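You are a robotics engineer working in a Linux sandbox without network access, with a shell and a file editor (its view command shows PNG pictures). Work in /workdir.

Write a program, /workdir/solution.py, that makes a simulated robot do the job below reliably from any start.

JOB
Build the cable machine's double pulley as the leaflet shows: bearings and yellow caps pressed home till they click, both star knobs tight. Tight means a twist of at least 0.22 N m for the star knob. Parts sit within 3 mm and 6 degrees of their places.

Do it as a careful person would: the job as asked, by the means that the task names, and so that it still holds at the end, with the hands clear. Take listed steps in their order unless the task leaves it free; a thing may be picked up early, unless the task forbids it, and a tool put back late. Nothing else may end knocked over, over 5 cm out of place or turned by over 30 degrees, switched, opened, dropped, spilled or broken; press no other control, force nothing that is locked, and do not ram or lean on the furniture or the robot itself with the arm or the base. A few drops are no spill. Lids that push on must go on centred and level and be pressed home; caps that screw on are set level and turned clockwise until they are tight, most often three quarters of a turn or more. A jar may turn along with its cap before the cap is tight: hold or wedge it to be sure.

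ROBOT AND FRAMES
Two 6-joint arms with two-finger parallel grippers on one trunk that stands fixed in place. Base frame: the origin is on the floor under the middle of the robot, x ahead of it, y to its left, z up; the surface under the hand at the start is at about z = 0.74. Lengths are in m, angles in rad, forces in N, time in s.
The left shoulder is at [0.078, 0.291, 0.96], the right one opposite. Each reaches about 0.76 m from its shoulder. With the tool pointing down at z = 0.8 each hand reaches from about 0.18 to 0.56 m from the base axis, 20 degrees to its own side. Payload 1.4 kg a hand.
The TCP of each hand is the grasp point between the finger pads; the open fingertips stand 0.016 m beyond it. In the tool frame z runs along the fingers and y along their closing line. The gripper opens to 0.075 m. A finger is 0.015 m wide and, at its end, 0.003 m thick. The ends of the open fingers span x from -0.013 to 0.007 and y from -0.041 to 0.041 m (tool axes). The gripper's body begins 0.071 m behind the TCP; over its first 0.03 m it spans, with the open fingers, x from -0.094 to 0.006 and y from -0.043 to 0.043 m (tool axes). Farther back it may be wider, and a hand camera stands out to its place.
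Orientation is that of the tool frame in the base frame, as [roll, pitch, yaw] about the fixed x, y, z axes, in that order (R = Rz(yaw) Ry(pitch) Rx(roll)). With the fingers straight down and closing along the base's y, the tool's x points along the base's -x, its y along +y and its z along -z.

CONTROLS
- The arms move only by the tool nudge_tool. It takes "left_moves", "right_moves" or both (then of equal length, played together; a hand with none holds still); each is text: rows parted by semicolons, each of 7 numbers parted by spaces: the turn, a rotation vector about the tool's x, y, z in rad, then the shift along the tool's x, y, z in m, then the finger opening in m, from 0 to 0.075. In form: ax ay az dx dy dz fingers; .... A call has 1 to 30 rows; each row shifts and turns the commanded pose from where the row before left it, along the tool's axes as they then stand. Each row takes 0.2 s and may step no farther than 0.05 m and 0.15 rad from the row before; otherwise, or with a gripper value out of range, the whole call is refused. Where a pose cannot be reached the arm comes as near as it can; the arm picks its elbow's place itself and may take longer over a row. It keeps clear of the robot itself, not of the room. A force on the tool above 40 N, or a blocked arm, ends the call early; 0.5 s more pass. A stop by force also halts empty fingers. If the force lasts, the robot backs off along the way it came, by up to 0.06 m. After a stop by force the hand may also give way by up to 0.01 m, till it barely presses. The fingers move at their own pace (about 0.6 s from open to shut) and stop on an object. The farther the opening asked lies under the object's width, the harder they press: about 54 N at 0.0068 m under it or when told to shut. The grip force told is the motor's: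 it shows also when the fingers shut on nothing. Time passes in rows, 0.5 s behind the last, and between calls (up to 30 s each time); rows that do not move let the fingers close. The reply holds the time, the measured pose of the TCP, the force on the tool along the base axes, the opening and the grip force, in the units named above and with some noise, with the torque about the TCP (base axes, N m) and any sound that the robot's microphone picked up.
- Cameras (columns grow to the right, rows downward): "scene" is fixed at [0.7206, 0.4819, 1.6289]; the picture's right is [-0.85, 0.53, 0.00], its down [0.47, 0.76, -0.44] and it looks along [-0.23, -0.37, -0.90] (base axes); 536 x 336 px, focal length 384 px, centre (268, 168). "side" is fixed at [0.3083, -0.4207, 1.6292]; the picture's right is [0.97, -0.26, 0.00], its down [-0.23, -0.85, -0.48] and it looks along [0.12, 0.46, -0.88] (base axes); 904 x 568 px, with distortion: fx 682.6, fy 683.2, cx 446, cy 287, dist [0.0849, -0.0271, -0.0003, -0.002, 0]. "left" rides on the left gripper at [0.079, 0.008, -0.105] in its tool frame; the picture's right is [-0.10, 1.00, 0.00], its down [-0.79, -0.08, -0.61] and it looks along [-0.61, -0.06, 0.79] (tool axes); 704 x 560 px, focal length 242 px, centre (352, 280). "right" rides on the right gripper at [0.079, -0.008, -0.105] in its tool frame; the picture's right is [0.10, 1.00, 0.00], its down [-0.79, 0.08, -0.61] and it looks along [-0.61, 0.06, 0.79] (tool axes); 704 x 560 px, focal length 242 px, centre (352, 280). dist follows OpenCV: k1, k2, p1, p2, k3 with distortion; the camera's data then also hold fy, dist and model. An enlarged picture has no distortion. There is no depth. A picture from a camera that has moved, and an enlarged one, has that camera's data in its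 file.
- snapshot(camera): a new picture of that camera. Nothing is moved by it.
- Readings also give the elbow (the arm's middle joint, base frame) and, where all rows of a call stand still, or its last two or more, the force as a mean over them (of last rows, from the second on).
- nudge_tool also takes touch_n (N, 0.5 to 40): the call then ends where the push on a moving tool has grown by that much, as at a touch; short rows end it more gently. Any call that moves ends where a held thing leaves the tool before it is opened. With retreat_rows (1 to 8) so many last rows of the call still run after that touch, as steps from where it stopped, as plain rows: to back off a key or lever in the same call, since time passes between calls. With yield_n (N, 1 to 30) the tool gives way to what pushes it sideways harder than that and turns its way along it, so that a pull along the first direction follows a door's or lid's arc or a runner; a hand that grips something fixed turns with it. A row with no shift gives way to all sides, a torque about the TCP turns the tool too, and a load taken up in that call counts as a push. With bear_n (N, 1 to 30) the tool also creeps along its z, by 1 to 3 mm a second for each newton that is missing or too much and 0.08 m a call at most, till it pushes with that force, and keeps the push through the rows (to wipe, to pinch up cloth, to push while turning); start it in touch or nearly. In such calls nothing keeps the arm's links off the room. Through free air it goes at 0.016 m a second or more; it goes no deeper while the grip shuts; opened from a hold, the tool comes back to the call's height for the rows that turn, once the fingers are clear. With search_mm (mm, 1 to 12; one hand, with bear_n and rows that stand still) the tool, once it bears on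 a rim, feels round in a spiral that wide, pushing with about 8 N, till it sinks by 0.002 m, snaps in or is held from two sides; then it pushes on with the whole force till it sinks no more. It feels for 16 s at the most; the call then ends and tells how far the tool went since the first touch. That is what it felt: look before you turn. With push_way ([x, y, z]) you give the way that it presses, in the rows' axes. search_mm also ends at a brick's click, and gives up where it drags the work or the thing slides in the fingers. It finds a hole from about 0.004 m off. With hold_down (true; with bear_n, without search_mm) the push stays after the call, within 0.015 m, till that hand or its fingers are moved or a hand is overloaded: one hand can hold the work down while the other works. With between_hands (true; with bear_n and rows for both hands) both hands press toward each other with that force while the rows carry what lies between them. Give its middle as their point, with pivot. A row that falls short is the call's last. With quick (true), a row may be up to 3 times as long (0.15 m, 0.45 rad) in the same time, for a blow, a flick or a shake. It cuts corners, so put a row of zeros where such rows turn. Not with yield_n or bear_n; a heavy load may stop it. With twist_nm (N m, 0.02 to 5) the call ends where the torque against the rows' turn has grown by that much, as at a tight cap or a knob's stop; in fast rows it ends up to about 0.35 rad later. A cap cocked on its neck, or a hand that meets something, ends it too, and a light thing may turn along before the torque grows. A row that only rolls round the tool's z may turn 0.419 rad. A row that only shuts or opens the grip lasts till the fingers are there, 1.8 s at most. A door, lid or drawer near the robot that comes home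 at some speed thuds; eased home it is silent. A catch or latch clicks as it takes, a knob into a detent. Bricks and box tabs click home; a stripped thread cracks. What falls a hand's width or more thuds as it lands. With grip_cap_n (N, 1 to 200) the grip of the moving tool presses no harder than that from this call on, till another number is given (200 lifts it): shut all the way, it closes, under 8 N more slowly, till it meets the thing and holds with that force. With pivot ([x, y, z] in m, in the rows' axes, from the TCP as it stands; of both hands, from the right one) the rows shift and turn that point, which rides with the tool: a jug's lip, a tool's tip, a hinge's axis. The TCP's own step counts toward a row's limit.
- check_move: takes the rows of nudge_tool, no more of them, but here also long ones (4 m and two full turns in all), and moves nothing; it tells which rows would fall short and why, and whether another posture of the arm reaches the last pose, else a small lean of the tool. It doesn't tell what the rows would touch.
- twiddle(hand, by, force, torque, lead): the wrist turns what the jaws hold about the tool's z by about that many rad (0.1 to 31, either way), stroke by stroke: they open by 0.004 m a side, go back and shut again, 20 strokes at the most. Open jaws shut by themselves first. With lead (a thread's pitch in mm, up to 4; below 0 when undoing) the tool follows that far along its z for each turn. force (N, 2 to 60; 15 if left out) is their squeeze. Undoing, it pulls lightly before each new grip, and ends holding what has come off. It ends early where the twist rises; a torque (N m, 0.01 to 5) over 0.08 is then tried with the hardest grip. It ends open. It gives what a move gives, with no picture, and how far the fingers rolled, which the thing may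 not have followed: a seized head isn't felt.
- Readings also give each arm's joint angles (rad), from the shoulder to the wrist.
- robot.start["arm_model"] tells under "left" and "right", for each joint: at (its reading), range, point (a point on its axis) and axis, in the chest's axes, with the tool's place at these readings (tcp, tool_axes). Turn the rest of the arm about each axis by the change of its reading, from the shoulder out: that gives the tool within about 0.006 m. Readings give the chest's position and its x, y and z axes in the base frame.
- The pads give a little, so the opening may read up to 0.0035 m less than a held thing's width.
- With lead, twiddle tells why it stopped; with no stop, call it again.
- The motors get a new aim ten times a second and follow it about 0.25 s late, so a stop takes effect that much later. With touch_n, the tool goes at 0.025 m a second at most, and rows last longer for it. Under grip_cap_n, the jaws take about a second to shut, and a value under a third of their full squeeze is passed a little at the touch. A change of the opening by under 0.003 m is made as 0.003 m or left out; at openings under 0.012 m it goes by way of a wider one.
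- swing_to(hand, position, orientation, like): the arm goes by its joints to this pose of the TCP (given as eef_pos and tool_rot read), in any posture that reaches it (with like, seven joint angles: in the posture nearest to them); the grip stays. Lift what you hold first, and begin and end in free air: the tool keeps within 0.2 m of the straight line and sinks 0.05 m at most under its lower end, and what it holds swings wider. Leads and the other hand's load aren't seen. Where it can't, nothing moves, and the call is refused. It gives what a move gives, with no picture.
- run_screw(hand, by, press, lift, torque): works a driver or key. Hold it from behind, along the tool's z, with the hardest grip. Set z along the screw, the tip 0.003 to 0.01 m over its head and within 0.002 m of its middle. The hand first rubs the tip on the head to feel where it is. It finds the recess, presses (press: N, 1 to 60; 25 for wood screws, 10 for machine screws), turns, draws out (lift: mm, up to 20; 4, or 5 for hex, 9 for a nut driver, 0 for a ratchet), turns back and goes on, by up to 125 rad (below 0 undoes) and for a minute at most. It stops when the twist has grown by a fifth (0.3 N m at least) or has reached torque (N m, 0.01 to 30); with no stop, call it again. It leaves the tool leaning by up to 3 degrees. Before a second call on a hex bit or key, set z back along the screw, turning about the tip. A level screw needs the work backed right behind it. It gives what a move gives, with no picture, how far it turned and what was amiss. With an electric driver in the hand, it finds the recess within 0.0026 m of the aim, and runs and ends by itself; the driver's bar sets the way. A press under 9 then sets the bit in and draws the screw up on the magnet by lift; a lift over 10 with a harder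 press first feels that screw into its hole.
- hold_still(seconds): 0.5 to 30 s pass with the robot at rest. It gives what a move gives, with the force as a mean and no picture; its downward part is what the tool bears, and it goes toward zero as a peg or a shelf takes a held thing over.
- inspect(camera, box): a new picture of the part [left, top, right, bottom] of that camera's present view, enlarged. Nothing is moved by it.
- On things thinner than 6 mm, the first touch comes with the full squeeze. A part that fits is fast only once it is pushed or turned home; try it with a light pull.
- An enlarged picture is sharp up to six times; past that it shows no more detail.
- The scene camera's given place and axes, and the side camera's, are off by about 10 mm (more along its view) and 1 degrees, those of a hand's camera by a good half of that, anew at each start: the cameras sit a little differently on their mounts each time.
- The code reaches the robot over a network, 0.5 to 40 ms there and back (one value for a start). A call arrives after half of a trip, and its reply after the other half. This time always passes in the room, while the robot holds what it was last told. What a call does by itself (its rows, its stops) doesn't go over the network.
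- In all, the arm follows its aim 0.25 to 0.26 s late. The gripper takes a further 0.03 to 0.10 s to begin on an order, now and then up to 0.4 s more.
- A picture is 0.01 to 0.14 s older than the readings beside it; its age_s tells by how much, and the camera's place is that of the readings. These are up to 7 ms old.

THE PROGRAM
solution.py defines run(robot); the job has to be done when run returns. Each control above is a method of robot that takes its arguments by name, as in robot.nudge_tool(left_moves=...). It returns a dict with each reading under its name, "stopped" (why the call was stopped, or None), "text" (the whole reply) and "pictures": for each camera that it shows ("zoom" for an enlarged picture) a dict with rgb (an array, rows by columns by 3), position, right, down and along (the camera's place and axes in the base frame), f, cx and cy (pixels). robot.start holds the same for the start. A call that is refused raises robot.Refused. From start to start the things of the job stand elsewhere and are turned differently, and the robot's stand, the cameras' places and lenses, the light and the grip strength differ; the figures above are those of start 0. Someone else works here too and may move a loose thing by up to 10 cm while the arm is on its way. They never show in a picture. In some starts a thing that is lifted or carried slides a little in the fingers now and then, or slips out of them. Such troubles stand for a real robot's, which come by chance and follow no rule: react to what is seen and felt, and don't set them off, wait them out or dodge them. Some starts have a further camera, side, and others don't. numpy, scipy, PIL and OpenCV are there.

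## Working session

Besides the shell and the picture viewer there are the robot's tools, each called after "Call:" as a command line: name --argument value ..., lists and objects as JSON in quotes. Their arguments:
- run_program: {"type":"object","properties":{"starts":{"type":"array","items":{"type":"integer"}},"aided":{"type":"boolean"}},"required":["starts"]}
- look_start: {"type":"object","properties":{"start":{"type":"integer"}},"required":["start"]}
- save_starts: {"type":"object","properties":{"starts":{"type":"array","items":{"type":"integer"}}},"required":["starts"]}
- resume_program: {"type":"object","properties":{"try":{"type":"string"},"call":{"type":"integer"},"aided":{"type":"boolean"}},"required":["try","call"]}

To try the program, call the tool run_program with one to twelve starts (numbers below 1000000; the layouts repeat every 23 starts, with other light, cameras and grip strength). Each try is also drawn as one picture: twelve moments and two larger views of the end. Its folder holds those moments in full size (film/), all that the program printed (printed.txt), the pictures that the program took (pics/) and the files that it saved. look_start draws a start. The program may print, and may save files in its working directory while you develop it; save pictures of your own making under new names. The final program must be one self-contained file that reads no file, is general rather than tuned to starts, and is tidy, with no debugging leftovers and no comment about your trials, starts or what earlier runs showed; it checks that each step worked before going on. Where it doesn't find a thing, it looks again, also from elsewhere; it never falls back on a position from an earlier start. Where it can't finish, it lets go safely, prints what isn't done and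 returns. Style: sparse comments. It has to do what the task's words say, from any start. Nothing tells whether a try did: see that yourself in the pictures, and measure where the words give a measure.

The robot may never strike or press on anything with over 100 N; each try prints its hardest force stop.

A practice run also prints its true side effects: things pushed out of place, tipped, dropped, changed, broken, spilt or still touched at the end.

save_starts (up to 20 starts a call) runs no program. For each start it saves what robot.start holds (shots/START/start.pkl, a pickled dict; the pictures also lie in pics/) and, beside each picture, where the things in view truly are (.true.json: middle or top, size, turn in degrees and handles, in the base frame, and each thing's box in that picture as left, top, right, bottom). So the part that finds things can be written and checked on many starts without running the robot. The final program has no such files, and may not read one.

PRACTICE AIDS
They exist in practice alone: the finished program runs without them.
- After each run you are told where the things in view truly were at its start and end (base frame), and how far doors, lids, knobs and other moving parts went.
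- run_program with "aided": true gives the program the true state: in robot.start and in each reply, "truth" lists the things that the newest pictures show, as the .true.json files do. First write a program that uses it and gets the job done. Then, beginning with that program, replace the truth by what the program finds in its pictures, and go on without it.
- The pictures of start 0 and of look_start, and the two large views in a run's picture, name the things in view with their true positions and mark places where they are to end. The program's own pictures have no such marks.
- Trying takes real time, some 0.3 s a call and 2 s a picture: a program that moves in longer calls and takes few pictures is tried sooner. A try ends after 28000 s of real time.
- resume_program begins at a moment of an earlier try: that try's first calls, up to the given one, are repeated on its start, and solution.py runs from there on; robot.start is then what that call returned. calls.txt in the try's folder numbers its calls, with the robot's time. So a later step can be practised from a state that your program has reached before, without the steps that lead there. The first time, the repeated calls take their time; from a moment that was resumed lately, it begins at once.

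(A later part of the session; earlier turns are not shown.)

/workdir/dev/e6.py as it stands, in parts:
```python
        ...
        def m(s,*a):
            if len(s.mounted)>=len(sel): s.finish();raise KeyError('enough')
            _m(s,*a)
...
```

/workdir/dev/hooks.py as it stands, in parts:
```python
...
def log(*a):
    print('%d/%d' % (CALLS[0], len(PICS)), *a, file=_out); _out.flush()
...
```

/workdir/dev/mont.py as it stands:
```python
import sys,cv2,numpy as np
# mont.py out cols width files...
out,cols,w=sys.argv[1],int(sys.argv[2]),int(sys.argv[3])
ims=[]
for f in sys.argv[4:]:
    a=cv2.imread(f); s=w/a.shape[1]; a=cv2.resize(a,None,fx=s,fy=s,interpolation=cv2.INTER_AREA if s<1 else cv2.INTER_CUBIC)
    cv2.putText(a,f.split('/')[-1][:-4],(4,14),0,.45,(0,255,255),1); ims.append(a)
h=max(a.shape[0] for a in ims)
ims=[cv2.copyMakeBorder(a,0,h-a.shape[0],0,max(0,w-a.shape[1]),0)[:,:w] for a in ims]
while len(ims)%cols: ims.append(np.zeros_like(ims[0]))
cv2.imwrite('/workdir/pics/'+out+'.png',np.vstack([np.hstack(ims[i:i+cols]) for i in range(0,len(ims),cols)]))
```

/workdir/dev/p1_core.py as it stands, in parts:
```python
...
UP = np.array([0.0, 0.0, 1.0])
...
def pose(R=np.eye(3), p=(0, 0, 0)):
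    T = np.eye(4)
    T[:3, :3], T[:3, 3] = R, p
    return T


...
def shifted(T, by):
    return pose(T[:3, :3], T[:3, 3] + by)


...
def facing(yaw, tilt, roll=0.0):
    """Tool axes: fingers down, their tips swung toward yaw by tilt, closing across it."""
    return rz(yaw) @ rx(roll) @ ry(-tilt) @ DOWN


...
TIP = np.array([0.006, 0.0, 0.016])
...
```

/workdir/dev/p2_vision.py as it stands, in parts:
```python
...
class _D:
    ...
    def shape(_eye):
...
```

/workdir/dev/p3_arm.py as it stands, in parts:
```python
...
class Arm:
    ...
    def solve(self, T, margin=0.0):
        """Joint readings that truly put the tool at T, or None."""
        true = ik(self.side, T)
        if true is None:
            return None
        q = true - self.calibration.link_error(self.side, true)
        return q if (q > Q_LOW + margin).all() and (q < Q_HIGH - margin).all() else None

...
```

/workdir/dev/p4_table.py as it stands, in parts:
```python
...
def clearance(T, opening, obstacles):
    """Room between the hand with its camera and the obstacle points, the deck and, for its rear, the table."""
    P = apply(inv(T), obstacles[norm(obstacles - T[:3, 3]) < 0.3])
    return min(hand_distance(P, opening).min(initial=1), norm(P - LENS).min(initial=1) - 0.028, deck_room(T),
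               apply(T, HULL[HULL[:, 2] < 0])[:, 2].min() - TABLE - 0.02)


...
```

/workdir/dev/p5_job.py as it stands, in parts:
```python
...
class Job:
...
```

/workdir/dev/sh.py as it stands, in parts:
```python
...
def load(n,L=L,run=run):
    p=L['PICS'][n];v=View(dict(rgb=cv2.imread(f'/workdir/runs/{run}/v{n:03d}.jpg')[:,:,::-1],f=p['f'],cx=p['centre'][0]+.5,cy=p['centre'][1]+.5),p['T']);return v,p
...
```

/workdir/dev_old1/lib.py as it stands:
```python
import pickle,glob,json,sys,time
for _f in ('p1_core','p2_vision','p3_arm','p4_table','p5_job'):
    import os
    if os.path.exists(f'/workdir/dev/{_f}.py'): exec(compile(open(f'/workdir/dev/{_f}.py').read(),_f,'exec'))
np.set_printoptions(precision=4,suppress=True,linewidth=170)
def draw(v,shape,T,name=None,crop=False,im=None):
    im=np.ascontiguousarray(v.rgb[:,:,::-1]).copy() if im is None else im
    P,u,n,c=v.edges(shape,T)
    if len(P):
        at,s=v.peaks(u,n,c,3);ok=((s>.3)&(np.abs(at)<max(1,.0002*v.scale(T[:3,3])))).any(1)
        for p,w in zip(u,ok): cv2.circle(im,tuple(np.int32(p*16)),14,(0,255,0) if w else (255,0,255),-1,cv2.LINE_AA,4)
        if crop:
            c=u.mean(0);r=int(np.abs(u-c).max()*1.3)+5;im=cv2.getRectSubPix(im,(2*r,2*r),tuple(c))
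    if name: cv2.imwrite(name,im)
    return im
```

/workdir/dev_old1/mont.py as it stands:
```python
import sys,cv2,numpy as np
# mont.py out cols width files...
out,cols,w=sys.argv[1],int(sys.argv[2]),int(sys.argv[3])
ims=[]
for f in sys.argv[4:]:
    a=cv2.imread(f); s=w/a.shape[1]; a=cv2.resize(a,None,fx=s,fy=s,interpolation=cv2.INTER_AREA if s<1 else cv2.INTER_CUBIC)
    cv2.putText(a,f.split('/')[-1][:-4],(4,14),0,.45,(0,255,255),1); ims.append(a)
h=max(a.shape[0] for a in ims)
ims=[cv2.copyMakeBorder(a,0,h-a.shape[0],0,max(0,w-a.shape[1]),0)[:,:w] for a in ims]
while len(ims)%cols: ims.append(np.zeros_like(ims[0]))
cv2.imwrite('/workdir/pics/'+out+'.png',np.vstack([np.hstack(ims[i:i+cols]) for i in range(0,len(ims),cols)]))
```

View /workdir/pics/m.png

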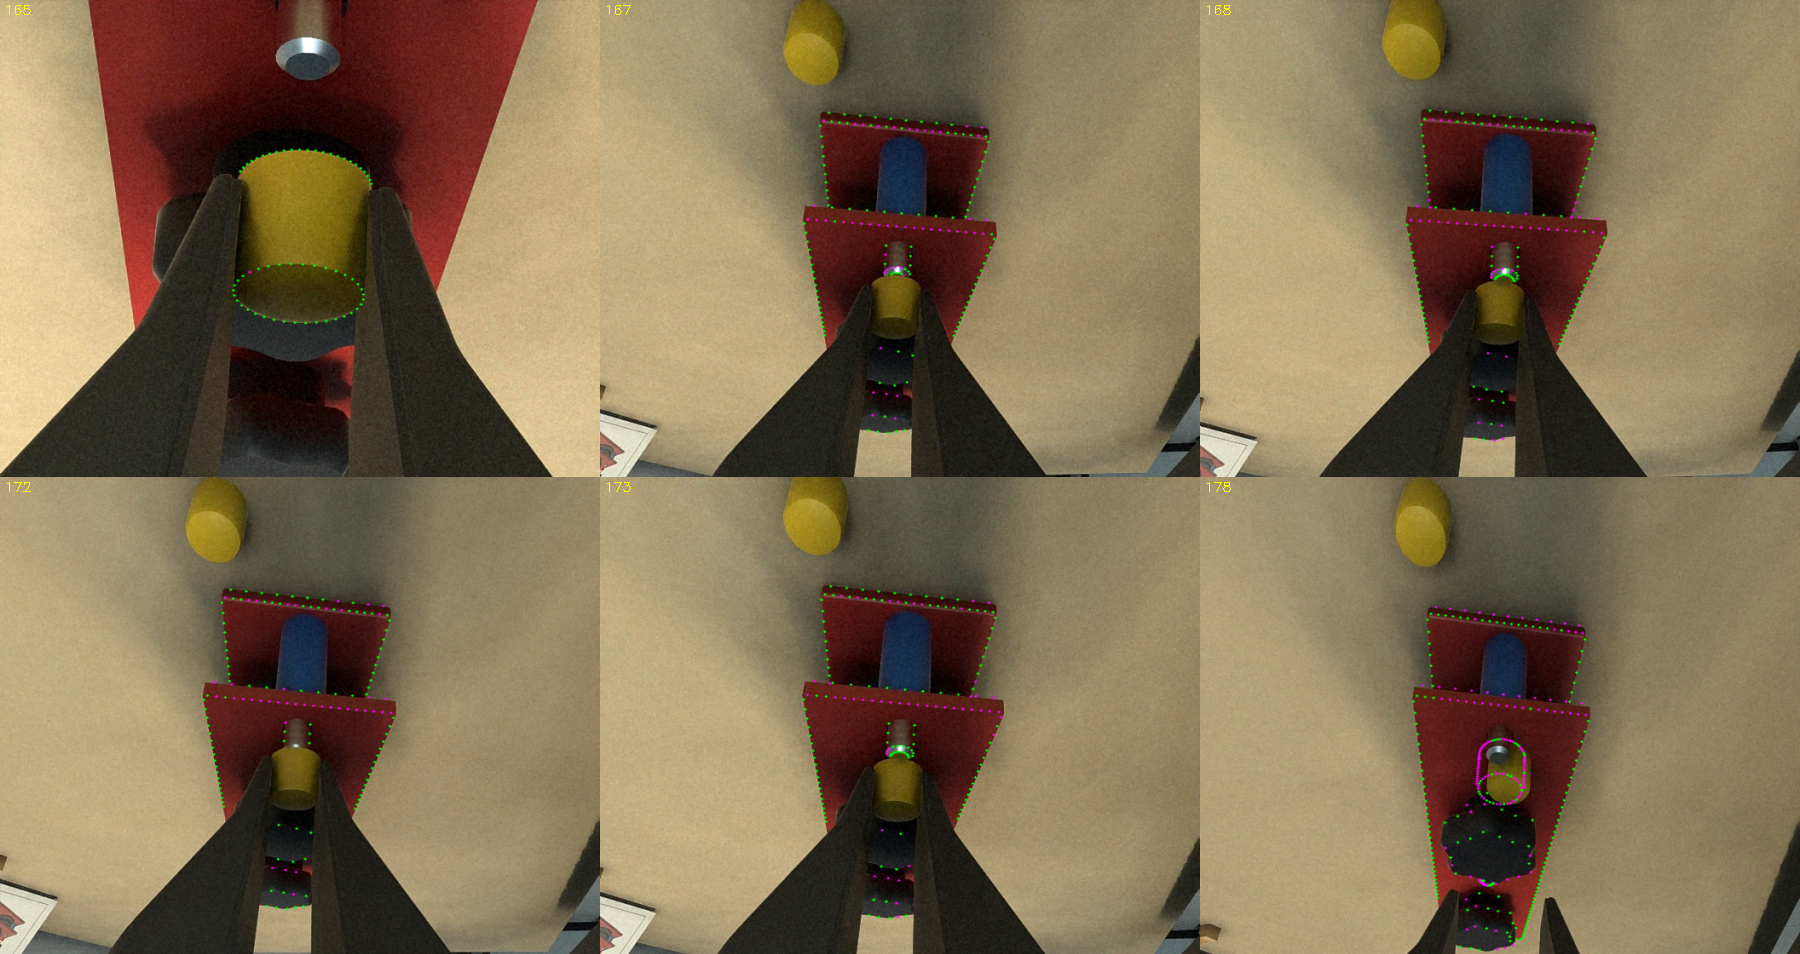

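```bash
cd /workdir; for s in 6 9 1; do echo "== $s"; awk '/PICK cover/{f=1} f' runs/019_start$s/out.txt | grep -v "cand" | cut -c1-230 | head -$([ $s = 1 ] && echo 48 || echo 20); done
```

```text
== 6
586/118 PICK cover plate left yaw -0 tilt 36 [668.1 170.4 754.0]
593/119 thing cover plate q 0.84 n 214 [11.4 -9.2 -16.6 3.5 2.7 -1.8] [671.6 173.0 752.2]
595/120 thing cover plate q 0.79 n 196 [-0.5 5.2 -1.9 -0.3 -1.3 0.4] [671.3 171.8 752.5]
600/120 at [-0.4 0.5 5.2]
602/120 grip w 69.8 f 50
602/120 PUT cover plate [490.0 250.0 740.0] 3.141592653589793
603/120    ! stopped in row 4 (left hand): the held thing left the tool; the commanded pose is now the measured one
603/120 FAILED stopped in row 4 (left hand): the held thing left the tool; the commanded pose is now the measured one ['mount', 'fetch', 'bring', 'carry', 'put_down', 'travel', 'cross', 'lift', 'follow', '_logged', 'play']
616/121    slab [360.3 51.4] r 0.13 q 0.45 n 174
616/121    slab [742.6 -25.0] r 0.11 q 0.14 n 52
619/122 plate left q 0.79 n 291 [2.7 -2.2 -20.1 0.8 0.5 0.3]
619/122    slab [677.7 163.9] r 0.78 q 0.69 n 175
619/122    slab [776.1 -42.0] r 0.36 q 0.23 n 61
619/122    slab [711.0 4.0] r 0.12 q 0.12 n 31
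619/122 SURVEY 0 {}
619/122 CHECKPOINT 11 sim 927 real 1188 cpu 54
619/122 FAILED there is no way to move the cover plate ['mount', 'fetch', 'bring', 'carry']
630/123    slab [360.9 51.0] r 0.13 q 0.39 n 152
633/124 plate left q 0.77 n 284 [-3.3 4.4 0.0 -0.3 -0.0 -0.1]
633/124    slab [677.7 163.9] r 0.78 q 0.69 n 174
== 9
524/101 PICK cover plate left yaw 1 tilt 28 [630.9 236.9 754.0]
530/102 thing cover plate q 0.80 n 204 [4.7 -0.5 27.8 -1.9 13.1 -6.1] [629.0 249.9 747.9]
532/103 thing cover plate q 0.78 n 194 [-2.1 -2.3 -0.7 0.1 1.3 0.0] [629.1 251.2 747.9]
534/103 at [0.3 -2.4 3.1]
536/103 grip w 69.9 f 50
536/103 PUT cover plate [490.0 275.0 740.0] 3.141592653589793
537/103    ! stopped in row 12 (left hand): the held thing left the tool; the commanded pose is now the measured one
537/103 FAILED stopped in row 12 (left hand): the held thing left the tool; the commanded pose is now the measured one ['mount', 'fetch', 'bring', 'carry', 'put_down', 'travel', 'cross', 'lift', 'follow', '_logged', 'play']
548/104    slab [718.2 287.9] r 0.21 q 0.27 n 102
551/105 plate right q 0.67 n 246 [-4.6 -9.1 1.3 0.7 -0.5 -0.7]
551/105    slab [636.3 226.5] r 0.74 q 0.60 n 160
551/105    slab [719.4 62.8] r 0.32 q 0.22 n 57
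551/105    slab [722.0 156.1] r 0.25 q 0.22 n 58
551/105    slab [723.4 221.8] r 0.24 q 0.27 n 72
551/105 SURVEY 0 {}
551/105 CHECKPOINT 11 sim 839 real 1059 cpu 37
551/105 FAILED there is no way to move the cover plate ['mount', 'fetch', 'bring', 'carry']
562/106    slab [680.4 292.2] r 0.21 q 0.21 n 78
565/107 plate right q 0.65 n 239 [-0.6 0.3 -2.3 0.5 -0.3 -0.0]
565/107    slab [636.3 226.5] r 0.74 q 0.61 n 162
== 1
555/102 PICK cover plate left yaw 1 tilt 43 [670.3 110.8 754.0]
563/103 thing cover plate q 0.85 n 217 [9.0 -1.3 -8.9 -11.2 -7.3 -9.1] [659.1 103.5 744.9]
565/104 thing cover plate q 0.80 n 202 [-0.5 14.5 0.3 -0.8 -2.7 0.4] [658.3 100.7 745.2]
570/104 at [0.8 1.0 6.3]
572/104 grip w 62.9 f 0
573/104 FAILED the cover plate is not between the fingers ['mount', 'fetch', 'bring', 'carry', 'pick', 'grip']
586/105    slab [656.6 111.5] r 0.73 q 0.33 n 123
586/105    slab [662.4 784.1] r 0.32 q 0.27 n 102
589/106 plate left q 0.75 n 269 [1.1 -1.0 3.3 0.1 2.2 0.2]
589/106    slab [670.4 110.8] r 0.71 q 0.95 n 241
589/106    slab [635.2 752.0] r 0.32 q 0.11 n 28
589/106    slab [757.0 -48.4] r 0.30 q 0.20 n 53
589/106    slab [754.7 -1.6] r 0.24 q 0.27 n 72
589/106 SURVEY 0 {}
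589/106 CHECKPOINT 11 sim 908 real 1135 cpu 36
589/106 PICK cover plate left yaw 1 tilt 43 [670.4 110.8 754.0]
592/107 thing cover plate q 0.83 n 212 [9.0 -3.7 -9.5 -11.2 -8.2 -8.4] [659.2 102.6 745.6]
594/108 thing cover plate q 0.82 n 205 [-1.3 13.9 -3.6 -0.9 -2.0 0.1] [658.3 100.6 745.8]
610/108 at [1.0 -0.1 6.5]
612/108 grip w 62.9 f 0
613/108 FAILED the cover plate is not between the fingers ['mount', 'fetch', 'bring', 'carry', 'pick', 'grip']
626/109    slab [656.8 111.4] r 0.73 q 0.33 n 123
626/109    slab [662.2 784.0] r 0.32 q 0.28 n 105
629/110 plate left q 0.75 n 269 [0.1 0.0 -0.4 -0.4 -0.6 -0.1]
629/110    slab [670.4 110.7] r 0.70 q 0.94 n 240
629/110    slab [635.2 752.4] r 0.32 q 0.11 n 30
629/110    slab [754.7 -24.0] r 0.30 q 0.20 n 52
629/110    slab [754.7 -1.1] r 0.24 q 0.28 n 73
629/110 SURVEY 0 {}
629/110 CHECKPOINT 11 sim 963 real 1182 cpu 43
629/110 PICK cover plate left yaw 1 tilt 43 [670.4 110.7 754.0]
632/111 thing cover plate q 0.84 n 213 [7.5 -3.2 -11.1 -11.1 -7.6 -8.7] [659.3 103.0 745.3]
634/112 thing cover plate q 0.81 n 204 [1.2 14.0 2.7 -0.7 -1.9 0.4] [658.5 101.1 745.7]
648/112 at [0.0 -0.2 1.8]
650/112 grip w 69.9 f 58
650/112 PUT cover plate [465.0 150.0 740.0] -2.3561944901923453
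655/112 down [464.3 150.5 738.8] w 69.9
658/112 PICK cover plate left yaw 45 tilt 16 [464.3 150.5 740.0]
661/113 thing cover plate q 0.92 n 224 [-0.2 12.9 -6.3 -3.2 0.5 -3.3] [461.1 151.0 736.7]
663/114 thing cover plate q 0.93 n 207 [3.9 2.6 -0.5 0.0 -0.8 -0.4] [461.1 150.2 736.2]
672/114 at [3.7 0.2 0.8]
674/114 grip w 55.9 f 58
676/115 load cover plate q 0.79 n 168 [-1.4 -1.4 -1.9 -1.4 0.0 0.4] w 55.9
676/115 THREAD cover plate 0.0 cost 0.71 yaw 180 [1.1 0.0 18.5] [-269.9 -18.6 -962.7]
680/116 plate left q 0.73 n 139 [-0.9 -0.3 -1.5 -0.3 -0.7 -1.0]
681/117 load cover plate q 0.84 n 178 [4.0 -0.4 -1.8 -0.1 -0.0 0.0] w 55.9
684/118 plate left q 0.81 n 183 [-3.3 0.5 -2.3 -0.8 -1.7 -0.2]
694/118 aligned (0, 0) [-0.2 -0.3 0.0 -2.1] [-0.2 -1.4 2.1]
```

```bash
cd /workdir/dev; python3 sh.py 019_start6 3 600 118 119; cp ../pics/m.png /tmp/a.png; grep -n "SURVEY\|PICK cover\|PUT cover" ../runs/019_start1/out.txt | head -20; python3 - <<'E'
import cv2,pickle
L=pickle.load(open('/workdir/runs/019_start1/log.pkl','rb'))
print([(i,p['side']) for i,p in enumerate(L['PICS']) if p.get('panorama')])
E
python3 - <<'E'
import cv2,numpy as np
a=cv2.imread('/tmp/a.png');b=cv2.imread('/workdir/runs/019_start1/v179.jpg');print(b.shape)
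cv2.imwrite('/workdir/pics/m.png',np.vstack([a[:,:1600] if a.shape[1]>1600 else np.pad(a,((0,0),(0,1600-a.shape[1]),(0,0))),b[:700,:1600]]))
E
```

```text
40:24/6 SURVEY 0 {}
294:555/102 PICK cover plate left yaw 1 tilt 43 [670.3 110.8 754.0]
316:589/106 SURVEY 0 {}
318:589/106 PICK cover plate left yaw 1 tilt 43 [670.4 110.8 754.0]
343:629/110 SURVEY 0 {}
345:629/110 PICK cover plate left yaw 1 tilt 43 [670.4 110.7 754.0]
350:650/112 PUT cover plate [465.0 150.0 740.0] -2.3561944901923453
352:658/112 PICK cover plate left yaw 45 tilt 16 [464.3 150.5 740.0]
785:1428/181 SURVEY 0 {'cap': 1}
786:1436/182 SURVEY 1 {'cap': 1}
787:1444/183 SURVEY 2 {'cap': 1}
788:1452/184 SURVEY 3 {'cap': 1}
789:1460/185 SURVEY 4 {'cap': 1}
792:1468/186 SURVEY 5 {'cap': 1}
883:1665/219 SURVEY 0 {'cap': 1}
884:1671/220 SURVEY 1 {'cap': 1}
885:1679/221 SURVEY 2 {'cap': 1}
886:1687/222 SURVEY 3 {'cap': 1}
887:1695/223 SURVEY 4 {'cap': 1}
888:1703/224 SURVEY 5 {'cap': 1}
[(0, 'scene'), (104, 'scene'), (108, 'scene'), (179, 'scene'), (181, 'right'), (182, 'left'), (183, 'right'), (184, 'left'), (185, 'right'), (217, 'scene'), (219, 'left'), (220, 'right'), (221, 'left'), (222, 'right'), (223, 'left'), (244, 'scene'), (246, 'left'), (247, 'right'), (248, 'left'), (249, 'right'), (250, 'left'), (251, 'scene'), (253, 'left'), (254, 'right'), (255, 'left'), (256, 'right'), (257, 'left'), (258, 'scene'), (260, 'left'), (261, 'right'), (262, 'left'), (263, 'right'), (264, 'left'), (265, 'scene'), (267, 'left'), (268, 'right'), (269, 'left'), (270, 'right'), (271, 'left'), (272, 'scene'), (274, 'left'), (275, 'right'), (276, 'left'), (277, 'right'), (278, 'left')]
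(1008, 1608, 3)
```

View /workdir/pics/m.png

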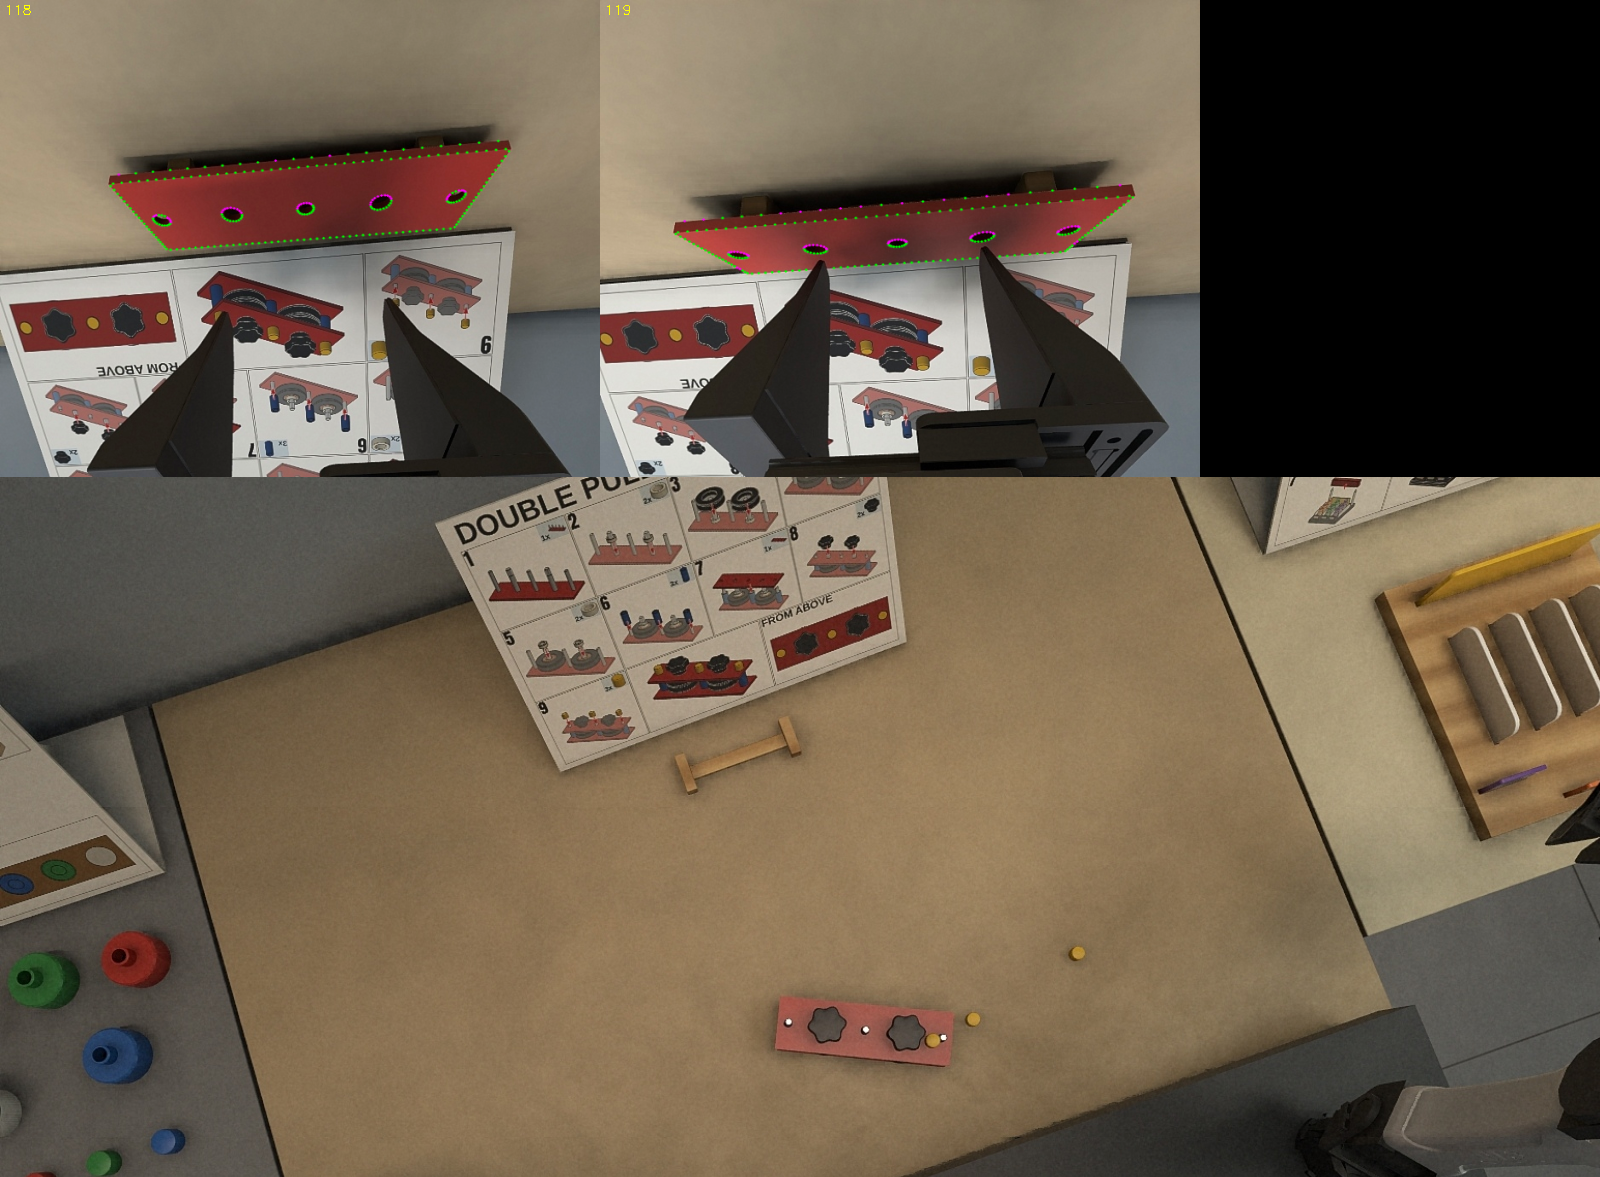

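```bash
cd /workdir/dev; cat > t5.py <<'E'
from lib import *
class R: start=pickle.load(open('/workdir/shots/0/start.pkl','rb'))
job=Job(R)
C=[(.655,.116,-94),(.66,.109,-89),(.646,.083,-92),(.621,.089,-91),(.598,.059,-88),(.514,.459,-42),(.663,.175,-91),(.682,.149,-92),(.623,-.03,-90),(.633,.24,-88),(.665,.217,-85),(.582,-.034,-95),(.7,.1,-90),(.7,0,-90),(.7,.25,-90)]
for x,y,h in C:
    out=[]
    for roll in (0,5,9):
        best=None
        for off in (0,8,16,22,28,34):
            for arm in job.arms:
                for sgn in (1,-1):
                  for flip in (0,180):
                    for tilt in (20,28,36,43,49,54):
                      for rs in (1,-1):
                        yaw=np.radians(h+flip+sgn*off);R_=facing(yaw,np.radians(tilt),np.radians(roll*rs))
                        T=pose(R_,np.array([x,y,.754-.028*np.tan(np.radians(roll))])-R_@TIP)
                        q=arm.solve(T,.05)
                        if q is not None and arm.solve(shifted(T,.035*UP),.02) is not None and not best and clearance(T,.07,np.zeros((1,3)))>.003: best=(off,arm.side[0],tilt,round(q[2],2))
        out.append(best)
    print(x,y,h,out)
E
python3 t5.py
```

```text
0.655 0.116 -94 [(22, 'l', 54, np.float64(0.64)), (16, 'l', 54, np.float64(0.6)), (16, 'l', 43, np.float64(0.6))]
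0.66 0.109 -89 [(22, 'l', 49, np.float64(0.58)), (16, 'l', 49, np.float64(0.62)), (16, 'l', 43, np.float64(0.67))]
0.646 0.083 -92 [(16, 'l', 54, np.float64(0.54)), (16, 'l', 49, np.float64(0.69)), (8, 'l', 49, np.float64(0.56))]
0.621 0.089 -91 [(8, 'l', 54, np.float64(0.6)), (8, 'l', 43, np.float64(0.68)), (0, 'l', 43, np.float64(0.62))]
0.598 0.059 -88 [(0, 'l', 49, np.float64(0.56)), (0, 'l', 36, np.float64(0.62)), (0, 'l', 28, np.float64(0.69))]
0.514 0.459 -42 [(0, 'l', 20, np.float64(1.29)), (0, 'l', 20, np.float64(1.44)), (0, 'l', 20, np.float64(1.55))]
0.663 0.175 -91 [(22, 'l', 54, np.float64(0.62)), (16, 'l', 54, np.float64(0.58)), (16, 'l', 43, np.float64(0.63))]
0.682 0.149 -92 [(28, 'l', 54, np.float64(0.55)), (22, 'l', 54, np.float64(0.52)), (22, 'l', 49, np.float64(0.63))]
0.623 -0.03 -90 [(16, 'l', 54, np.float64(0.65)), (8, 'l', 54, np.float64(0.53)), (0, 'r', 49, np.float64(0.53))]
0.633 0.24 -88 [(16, 'l', 43, np.float64(0.55)), (8, 'l', 43, np.float64(0.55)), (8, 'l', 20, np.float64(0.59))]
0.665 0.217 -85 [(22, 'l', 49, np.float64(0.66)), (16, 'l', 49, np.float64(0.68)), (8, 'l', 49, np.float64(0.52))]
0.582 -0.034 -95 [(0, 'r', 43, np.float64(0.75)), (0, 'l', 54, np.float64(0.56)), (0, 'l', 43, np.float64(0.59))]
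0.7 0.1 -90 [(34, 'l', 54, np.float64(0.49)), (28, 'l', 54, np.float64(0.48)), (34, 'l', 49, np.float64(0.67))]
0.7 0 -90 [None, None, None]
0.7 0.25 -90 [None, (34, 'l', 49, np.float64(0.55)), (28, 'l', 49, np.float64(0.53))]
```

```bash
cd /workdir; for s in 0 2 3 4 7 8 10 11 5; do echo "== $s"; grep -A7 "PICK cover" runs/019_start$s/out.txt | grep "PICK\|at \[\|grip\|down\|PUT" | cut -c1-120; done; echo; grep -B12 -A25 "left the tool" runs/019_start5/out.txt | grep -v cand | cut -c1-170 | head -50
```

```text
== 0
589/115 PICK cover plate left yaw -4 tilt 36 [657.1 121.9 754.0]
598/117 at [0.3 1.2 1.5]
600/117 grip w 70.0 f 54
600/117 PUT cover plate [465.0 150.0 740.0] 0.0
605/117 down [463.7 151.2 738.4] w 70.0
608/117 PICK cover plate left yaw 0 tilt 20 [463.7 151.2 740.0]
623/119 at [-3.5 0.1 0.4]
625/119 grip w 55.8 f 54
== 2
507/99 PICK cover plate left yaw -3 tilt 43 [649.2 79.2 754.0]
520/101 at [-0.0 -0.3 2.5]
522/101 grip w 70.0 f 51
522/101 PUT cover plate [465.0 150.0 740.0] 0.0
528/101 down [462.5 149.5 738.1] w 70.0
531/101 PICK cover plate left yaw -0 tilt 20 [462.5 149.5 740.0]
540/103 at [-3.9 -0.5 0.6]
542/103 grip w 55.9 f 53
== 3
521/104 PICK cover plate left yaw -1 tilt 36 [630.9 87.1 754.0]
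533/106 at [0.2 -1.3 1.2]
535/106 grip w 70.0 f 50
535/106 PUT cover plate [465.0 150.0 740.0] -2.7488935718910694
540/106 down [463.0 150.2 738.6] w 70.0
543/106 PICK cover plate left yaw 22 tilt 20 [463.0 150.2 740.0]
553/108 at [3.7 0.8 0.8]
555/108 grip w 55.6 f 50
== 4
553/108 PICK cover plate left yaw 1 tilt 28 [584.6 49.0 754.0]
566/110 at [0.5 -2.8 2.3]
568/110 grip w 70.0 f 57
568/110 PUT cover plate [465.0 175.0 740.0] -1.1780972450961726
572/110 down [465.6 175.8 738.7] w 70.0
575/110 PICK cover plate left yaw -68 tilt 20 [465.6 175.8 740.0]
584/112 at [-3.6 -0.0 1.0]
586/112 grip w 55.7 f 57
== 7
560/107 PICK cover plate left yaw -2 tilt 43 [680.5 151.5 754.0]
571/109 at [0.1 -0.5 1.6]
573/109 grip w 69.9 f 54
573/109 PUT cover plate [490.0 250.0 740.0] 3.141592653589793
579/109 down [485.8 248.6 737.0] w 69.9
582/109 PICK cover plate left yaw -0 tilt 20 [485.8 248.6 740.0]
589/111 at [3.2 0.2 1.0]
591/111 grip w 55.8 f 55
== 8
612/116 PICK cover plate right yaw 0 tilt 43 [618.5 -30.7 754.0]
629/118 at [0.3 1.0 4.3]
631/118 grip w 69.9 f 53
631/118 PUT cover plate [440.0 100.0 740.0] -1.5707963267948968
636/118 down [439.3 100.1 740.9] w 69.9
639/118 PICK cover plate right yaw 90 tilt 24 [439.3 100.1 740.0]
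653/120 at [2.7 0.4 1.6]
655/120 grip w 55.4 f 53
== 10
551/106 PICK cover plate left yaw 5 tilt 36 [652.2 216.7 754.0]
566/108 at [-0.2 -1.2 1.7]
568/108 grip w 70.1 f 57
568/108 PUT cover plate [490.0 250.0 740.0] -1.963495408493621
573/108 down [486.6 248.9 736.8] w 70.1
576/108 PICK cover plate left yaw 67 tilt 20 [486.6 248.9 740.0]
588/110 at [3.4 0.8 1.0]
590/110 grip w 55.8 f 58
== 11
604/113 PICK cover plate left yaw -5 tilt 36 [582.6 -22.6 754.0]
615/115 at [-0.0 0.6 3.7]
617/115 grip w 69.9 f 55
617/115 PUT cover plate [540.0 350.0 740.0] 1.9634954084936207
621/115 down [537.8 351.4 737.4] w 69.9
624/115 PICK cover plate left yaw -67 tilt 20 [537.8 351.4 740.0]
633/117 at [4.4 0.3 0.4]
635/117 grip w 55.9 f 55
== 5
548/106 PICK cover plate left yaw -42 tilt 20 [534.7 458.9 754.0]
559/108 at [-2.2 0.8 3.0]
561/108 grip w 55.4 f 52
590/115 PICK cover plate left yaw -12 tilt 10 [493.4 328.5 740.0]
598/117 at [1.0 3.3 4.0]
600/117 grip w 70.1 f 52
600/117 PUT cover plate [490.0 225.0 740.0] 0.7853981633974483
604/117 down [485.0 225.0 739.4] w 69.9
607/117 PICK cover plate left yaw 45 tilt 24 [485.0 225.0 740.0]
615/119 at [-2.9 -0.1 0.6]
617/119 grip w 55.8 f 52

548/106 mounted sleeve q 0.72 n 48 [-0.1 -0.0 -0.4] [-6.0 2.3 1000.0]
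548/106 CHECKPOINT 11 sim 827 real 1058 cpu 37
548/106 PICK cover plate left yaw -42 tilt 20 [534.7 458.9 754.0]
551/107 thing cover plate q 0.77 n 168 [7.1 19.3 -3.7 -8.3 -4.7 0.1] [526.4 454.2 754.1]
553/108 thing cover plate q 0.83 n 190 [4.0 -12.2 0.9 0.8 -1.0 -1.0] [527.2 453.2 753.1]
559/108 at [-2.2 0.8 3.0]
561/108 grip w 55.4 f 52
563/109 load cover plate q 0.71 n 146 [2.9 -1.4 1.6 -0.5 -0.1 0.0] w 55.4
563/109 THREAD cover plate 0.0 cost 0.35 yaw 0 [4.8 -0.1 19.7] [-364.9 -2.6 -931.0]
567/110 plate left q 0.67 n 145 [1.7 -1.6 -4.0 0.8 -1.5 -0.9]
568/111 load cover plate q 0.74 n 151 [-2.0 -0.5 1.3 -0.1 0.1 0.1] w 55.4
571/112 plate left q 0.75 n 126 [0.1 0.7 4.4 0.0 0.7 0.5]
572/112    ! stopped in row 4 (left hand): the held thing left the tool; the commanded pose is now the measured one
572/112 FAILED stopped in row 4 (left hand): the held thing left the tool; the commanded pose is now the measured one ['mount', 'thread', 'follow', '_logged', 'play']
584/113    slab [486.3 304.3] r 0.64 q 0.37 n 139
584/113    slab [426.9 350.9] r 0.13 q 0.41 n 144
587/114 plate left q 0.72 n 246 [4.2 5.0 3.4 -2.7 1.1 -0.3]
587/114    slab [493.4 328.5] r 0.65 q 0.69 n 183
587/114    slab [697.5 467.1] r 0.34 q 0.25 n 67
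587/114    slab [637.0 510.0] r 0.16 q 0.32 n 85
587/114    slab [608.7 539.7] r 0.15 q 0.29 n 76
587/114 SURVEY 0 {}
587/114 CHECKPOINT 11 sim 876 real 1106 cpu 44
590/115 plate left q 0.75 n 165 [-4.8 -3.5 -0.1 0.9 -0.9 0.1]
590/115 mounted cover plate q 0.13 n 23 [-0.1 -1.3 1.7] [1.6 4.4 1000.0]
590/115 PICK cover plate left yaw -12 tilt 10 [493.4 328.5 740.0]
593/116 thing cover plate q 0.87 n 198 [-4.6 -9.3 2.4 -5.3 -5.9 -0.9] [488.0 322.6 739.1]
595/117 thing cover plate q 0.84 n 155 [4.2 19.3 -0.1 1.2 0.0 -0.4] [489.2 322.6 738.7]
598/117 at [1.0 3.3 4.0]
600/117 grip w 70.1 f 52
600/117 PUT cover plate [490.0 225.0 740.0] 0.7853981633974483
604/117 down [485.0 225.0 739.4] w 69.9
```

```bash
cd /workdir; awk '/PICK star/{f=1} f' runs/019_start11/out.txt | grep -v "cand\|slab\|at \[\|grip w" | awk '!/twist/ || NR%3==0' | cut -c1-150 | head -90
```

```text
656/122 PICK star knob right yaw -2 tilt 20 [458.2 -330.6 740.0]
662/123 thing star knob q 0.73 n 80 [-1.0 1.2 2.2 -0.6 -2.5 -3.5] [457.6 -333.1 736.5]
664/124 thing star knob q 0.83 n 94 [-1.4 1.1 -0.3 0.6 1.2 -0.5] [458.3 -331.9 735.9]
673/125 load star knob q 0.79 n 89 [7.5 12.3 -2.8 0.7 -0.1 -1.1] w 38.0
673/125 THREAD star knob -0.041 cost 0.41 yaw 180 [8.3 -0.1 28.7] [-355.7 5.3 -934.6]
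675/126 plate right q 0.73 n 107 [-0.7 -0.6 -3.7 -0.1 -0.7 1.0]
676/127 load star knob q 0.83 n 95 [-1.5 3.1 0.8 0.3 0.0 -0.3] w 38.0
676/127 post q 0.48 n 21 [0.0 -0.0 0.0]
678/128 plate right q 0.76 n 73 [-0.3 0.5 0.2 -0.3 -0.3 -0.4]
680/128 aligned (0, 0) [0.3 0.2 -0.9 -0.6] [-1.2 0.6 3.0]
681/128 dipped [1.0 -0.1 -1.7]
682/128 felt [0.9 -1.0 -6.8] [ 0.3 -0.8  0.9]
683/128 sunk [0.4 -0.9 8.2] [0.  0.  7.1]
687/129 plate right q 0.67 n 107 [-1.1 0.7 0.5 0.0 -0.5 0.4]
687/129 mounted star knob q 0.74 n 84 [0.0 -0.7 8.4] [3.6 5.1 1000.0]
687/129 SCREW right [  6.     -52.1138  92.8862]
691/130 plate right q 0.70 n 113 [-0.4 -0.5 1.9 -0.3 0.1 0.8]
691/130 mounted star knob q 0.64 n 67 [0.1 -0.7 8.6] [-0.5 1.1 1000.0]
700/130   twist 0.602 of 0.600: -0.01 [0.   0.03 0.09 1.   3.9  2.5 ] [0.5 0.1 7.3]
706/131 plate right q 0.67 n 102 [2.6 -0.7 -2.4 1.0 -0.6 -0.8]
706/131 mounted star knob q 0.60 n 64 [-0.2 -0.8 7.7] [4.2 -1.1 1000.0]
714/131   twist 0.600 of 0.600: -0.01 [-0.03  0.13  0.09  1.8   4.6   2.1 ] [1.9 1.4 6.6]
720/132 plate right q 0.71 n 110 [0.4 -0.0 -0.9 0.8 -0.1 -0.3]
720/132 mounted star knob q 0.66 n 71 [-0.2 -0.7 7.4] [5.6 -2.5 1000.0]
726/132   twist 0.599 of 0.600: 0.00 [0.24 0.   0.09 0.6  4.1  2.6 ] [1.7 1.0 6.4]
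732/133 plate right q 0.69 n 103 [-0.3 0.0 -3.4 0.2 -0.0 0.2]
732/133 mounted star knob q 0.66 n 71 [-0.2 -0.7 6.9] [5.3 -2.3 1000.0]
737/133   twist 0.599 of 0.600: 0.01 [-0.03 -0.05  0.1   1.4   4.2   3.1 ] [1.9 1.2 6.0]
743/134 plate right q 0.70 n 106 [-0.4 -0.2 0.1 -0.6 0.0 -0.2]
743/134 mounted star knob q 0.62 n 68 [-0.2 -0.8 6.5] [5.1 -0.3 1000.0]
749/134   twist 0.598 of 0.600: -0.04 [-0.04 -0.07  0.05  1.8   4.2   2.8 ] [1.5 1.5 5.6]
755/135 plate right q 0.70 n 107 [0.2 0.3 -2.3 -0.1 -0.4 0.1]
755/135 mounted star knob q 0.65 n 70 [-0.2 -0.7 5.9] [2.9 -2.7 1000.0]
768/135   twist 0.596 of 0.600: -0.03 [-0.01 -0.1   0.06  0.9   3.9   2.7 ] [1.6 0.9 5.1]
774/136 plate right q 0.70 n 112 [-1.1 -0.6 1.5 0.5 0.0 -0.2]
774/136 mounted star knob q 0.65 n 71 [-0.2 -0.7 5.3] [4.2 -0.1 1000.0]
780/136   twist 0.597 of 0.600: -0.05 [ 0.01 -0.07  0.04  1.4   4.5   0.2 ] [1.7 0.9 4.2]
786/137 plate right q 0.71 n 110 [1.5 0.3 1.7 -0.6 0.2 0.2]
786/137 mounted star knob q 0.67 n 73 [-0.2 -0.7 5.1] [4.3 -2.3 1000.0]
792/137   twist 0.599 of 0.600: 0.00 [-0.28  0.04  0.09  1.4   6.9   1.7 ] [1.8 1.3 4.0]
798/138 plate right q 0.69 n 105 [-0.5 0.1 7.7 -0.8 0.1 -0.1]
798/138 mounted star knob q 0.65 n 71 [-0.2 -0.8 4.4] [4.1 -3.3 1000.0]
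808/138   twist 0.599 of 0.600: 0.00 [-0.06 -0.07  0.09  1.    5.5   0.6 ] [2.4 0.8 3.4]
814/139 plate right q 0.71 n 114 [-0.7 -0.5 0.3 1.4 0.6 -0.1]
814/139 mounted star knob q 0.66 n 72 [-0.2 -0.6 3.9] [4.8 -2.5 1000.0]
822/139   twist 0.606 of 0.600: 0.04 [-0.47  0.13  0.13  3.    7.6   0.8 ] [1.5 1.2 2.9]
828/140 plate right q 0.69 n 113 [1.3 0.4 6.9 -0.5 0.4 0.3]
828/140 mounted star knob q 0.68 n 74 [-0.2 -0.7 3.6] [2.6 -2.9 1000.0]
835/140   twist 0.600 of 0.600: -0.01 [-0.08 -0.09  0.08  1.8   5.3  -0.4 ] [2.1 0.4 2.5]
841/141 plate right q 0.69 n 114 [-0.8 -0.5 0.4 0.7 -0.3 -0.6]
841/141 mounted star knob q 0.73 n 80 [-0.2 -0.7 3.0] [1.6 -4.3 1000.0]
859/141   twist 0.601 of 0.600: 0.01 [-0.13  0.    0.1  -0.8   0.5   5.3 ] [1.2 0.1 1.4]
865/142 plate right q 0.67 n 112 [-0.7 -0.0 -2.0 1.4 -0.3 0.1]
865/142 mounted star knob q 0.68 n 74 [-0.2 -0.7 2.4] [2.0 -3.3 1000.0]
874/142   twist 0.601 of 0.600: 0.01 [ 0.03 -0.06  0.1   1.6   5.2  -0.4 ] [2.1 -0.1 1.3]
880/143 plate right q 0.71 n 118 [-0.8 -0.3 4.9 0.3 -0.2 0.1]
880/143 mounted star knob q 0.64 n 70 [-0.2 -0.6 2.0] [2.8 -2.0 1000.0]
898/143   twist 0.604 of 0.600: 0.00 [-0.05  0.07  0.09 -2.   -0.7   2.9 ] [1.8 -0.3 0.7]
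904/144 plate right q 0.68 n 115 [0.9 0.2 3.4 0.4 0.0 -0.0]
904/144 mounted star knob q 0.66 n 71 [-0.2 -0.6 1.6] [6.3 -1.0 1000.0]
922/144   twist 0.193 of 0.200: -0.01 [ 0.04 -0.07  0.08 -0.6   0.   11.6 ] [1.5 -0.1 -0.1]
925/144   twist 0.189 of 0.200: 0.04 [-0.07  0.01  0.13 -0.3  -0.6   8.4 ] [1.2 -1.7 -0.5]
928/144    ! right hand out of reach, approached as far as the arm can: row 4 (row 4: the arm would meet the robot's body; short by 0.001 m and 0.052 
946/146 plate right q 0.74 n 216 [5.9 -47.8 24.1 1.1 -4.6 -0.4]
946/146 SURVEY 0 {'star knob': 1, 'cap': 3}
952/147 SURVEY 1 {'cap': 2}
960/148 SURVEY 2 {}
960/148 CHECKPOINT 12 sim 1522 real 2298 cpu 66
960/148 FAILED no arm reaches the post of the star knob ['mount', 'hover']
974/150 plate right q 0.77 n 225 [-6.1 -1.3 1.3 -0.1 0.1 -0.1]
974/150 SURVEY 0 {'star knob': 1, 'cap': 3}
980/151 SURVEY 1 {'cap': 1}
988/152 SURVEY 2 {}
988/152 CHECKPOINT 12 sim 1555 real 2336 cpu 73
988/152 FAILED no arm reaches the post of the star knob ['mount', 'hover']
1002/154 plate right q 0.72 n 189 [8.8 4.3 -1.0 0.4 0.3 -0.8]
1002/154 SURVEY 0 {'star knob': 1, 'cap': 3}
1008/155 SURVEY 1 {}
1008/155 CHECKPOINT 12 sim 1575 real 2363 cpu 79
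1008/155 FAILED no arm reaches the post of the star knob ['mount', 'hover']
1022/157 plate right q 0.75 n 221 [-3.5 0.6 2.0 -1.0 -0.1 0.8]
1022/157 SURVEY 0 {'star knob': 1, 'cap': 3}
1028/158 SURVEY 1 {}
1028/158 CHECKPOINT 12 sim 1596 real 2392 cpu 86
1028/158 FAILED no arm reaches the post of the star knob ['mount', 'hover']
1042/160 plate right q 0.76 n 223 [-1.1 1.3 0.7 -0.5 0.5 0.1]
1042/160 SURVEY 0 {'star knob': 1, 'cap': 3}
1048/161 SURVEY 1 {'cap': 1}
1056/162 SURVEY 2 {}
1056/162 CHECKPOINT 12 sim 1630 real 2432 cpu 93
```

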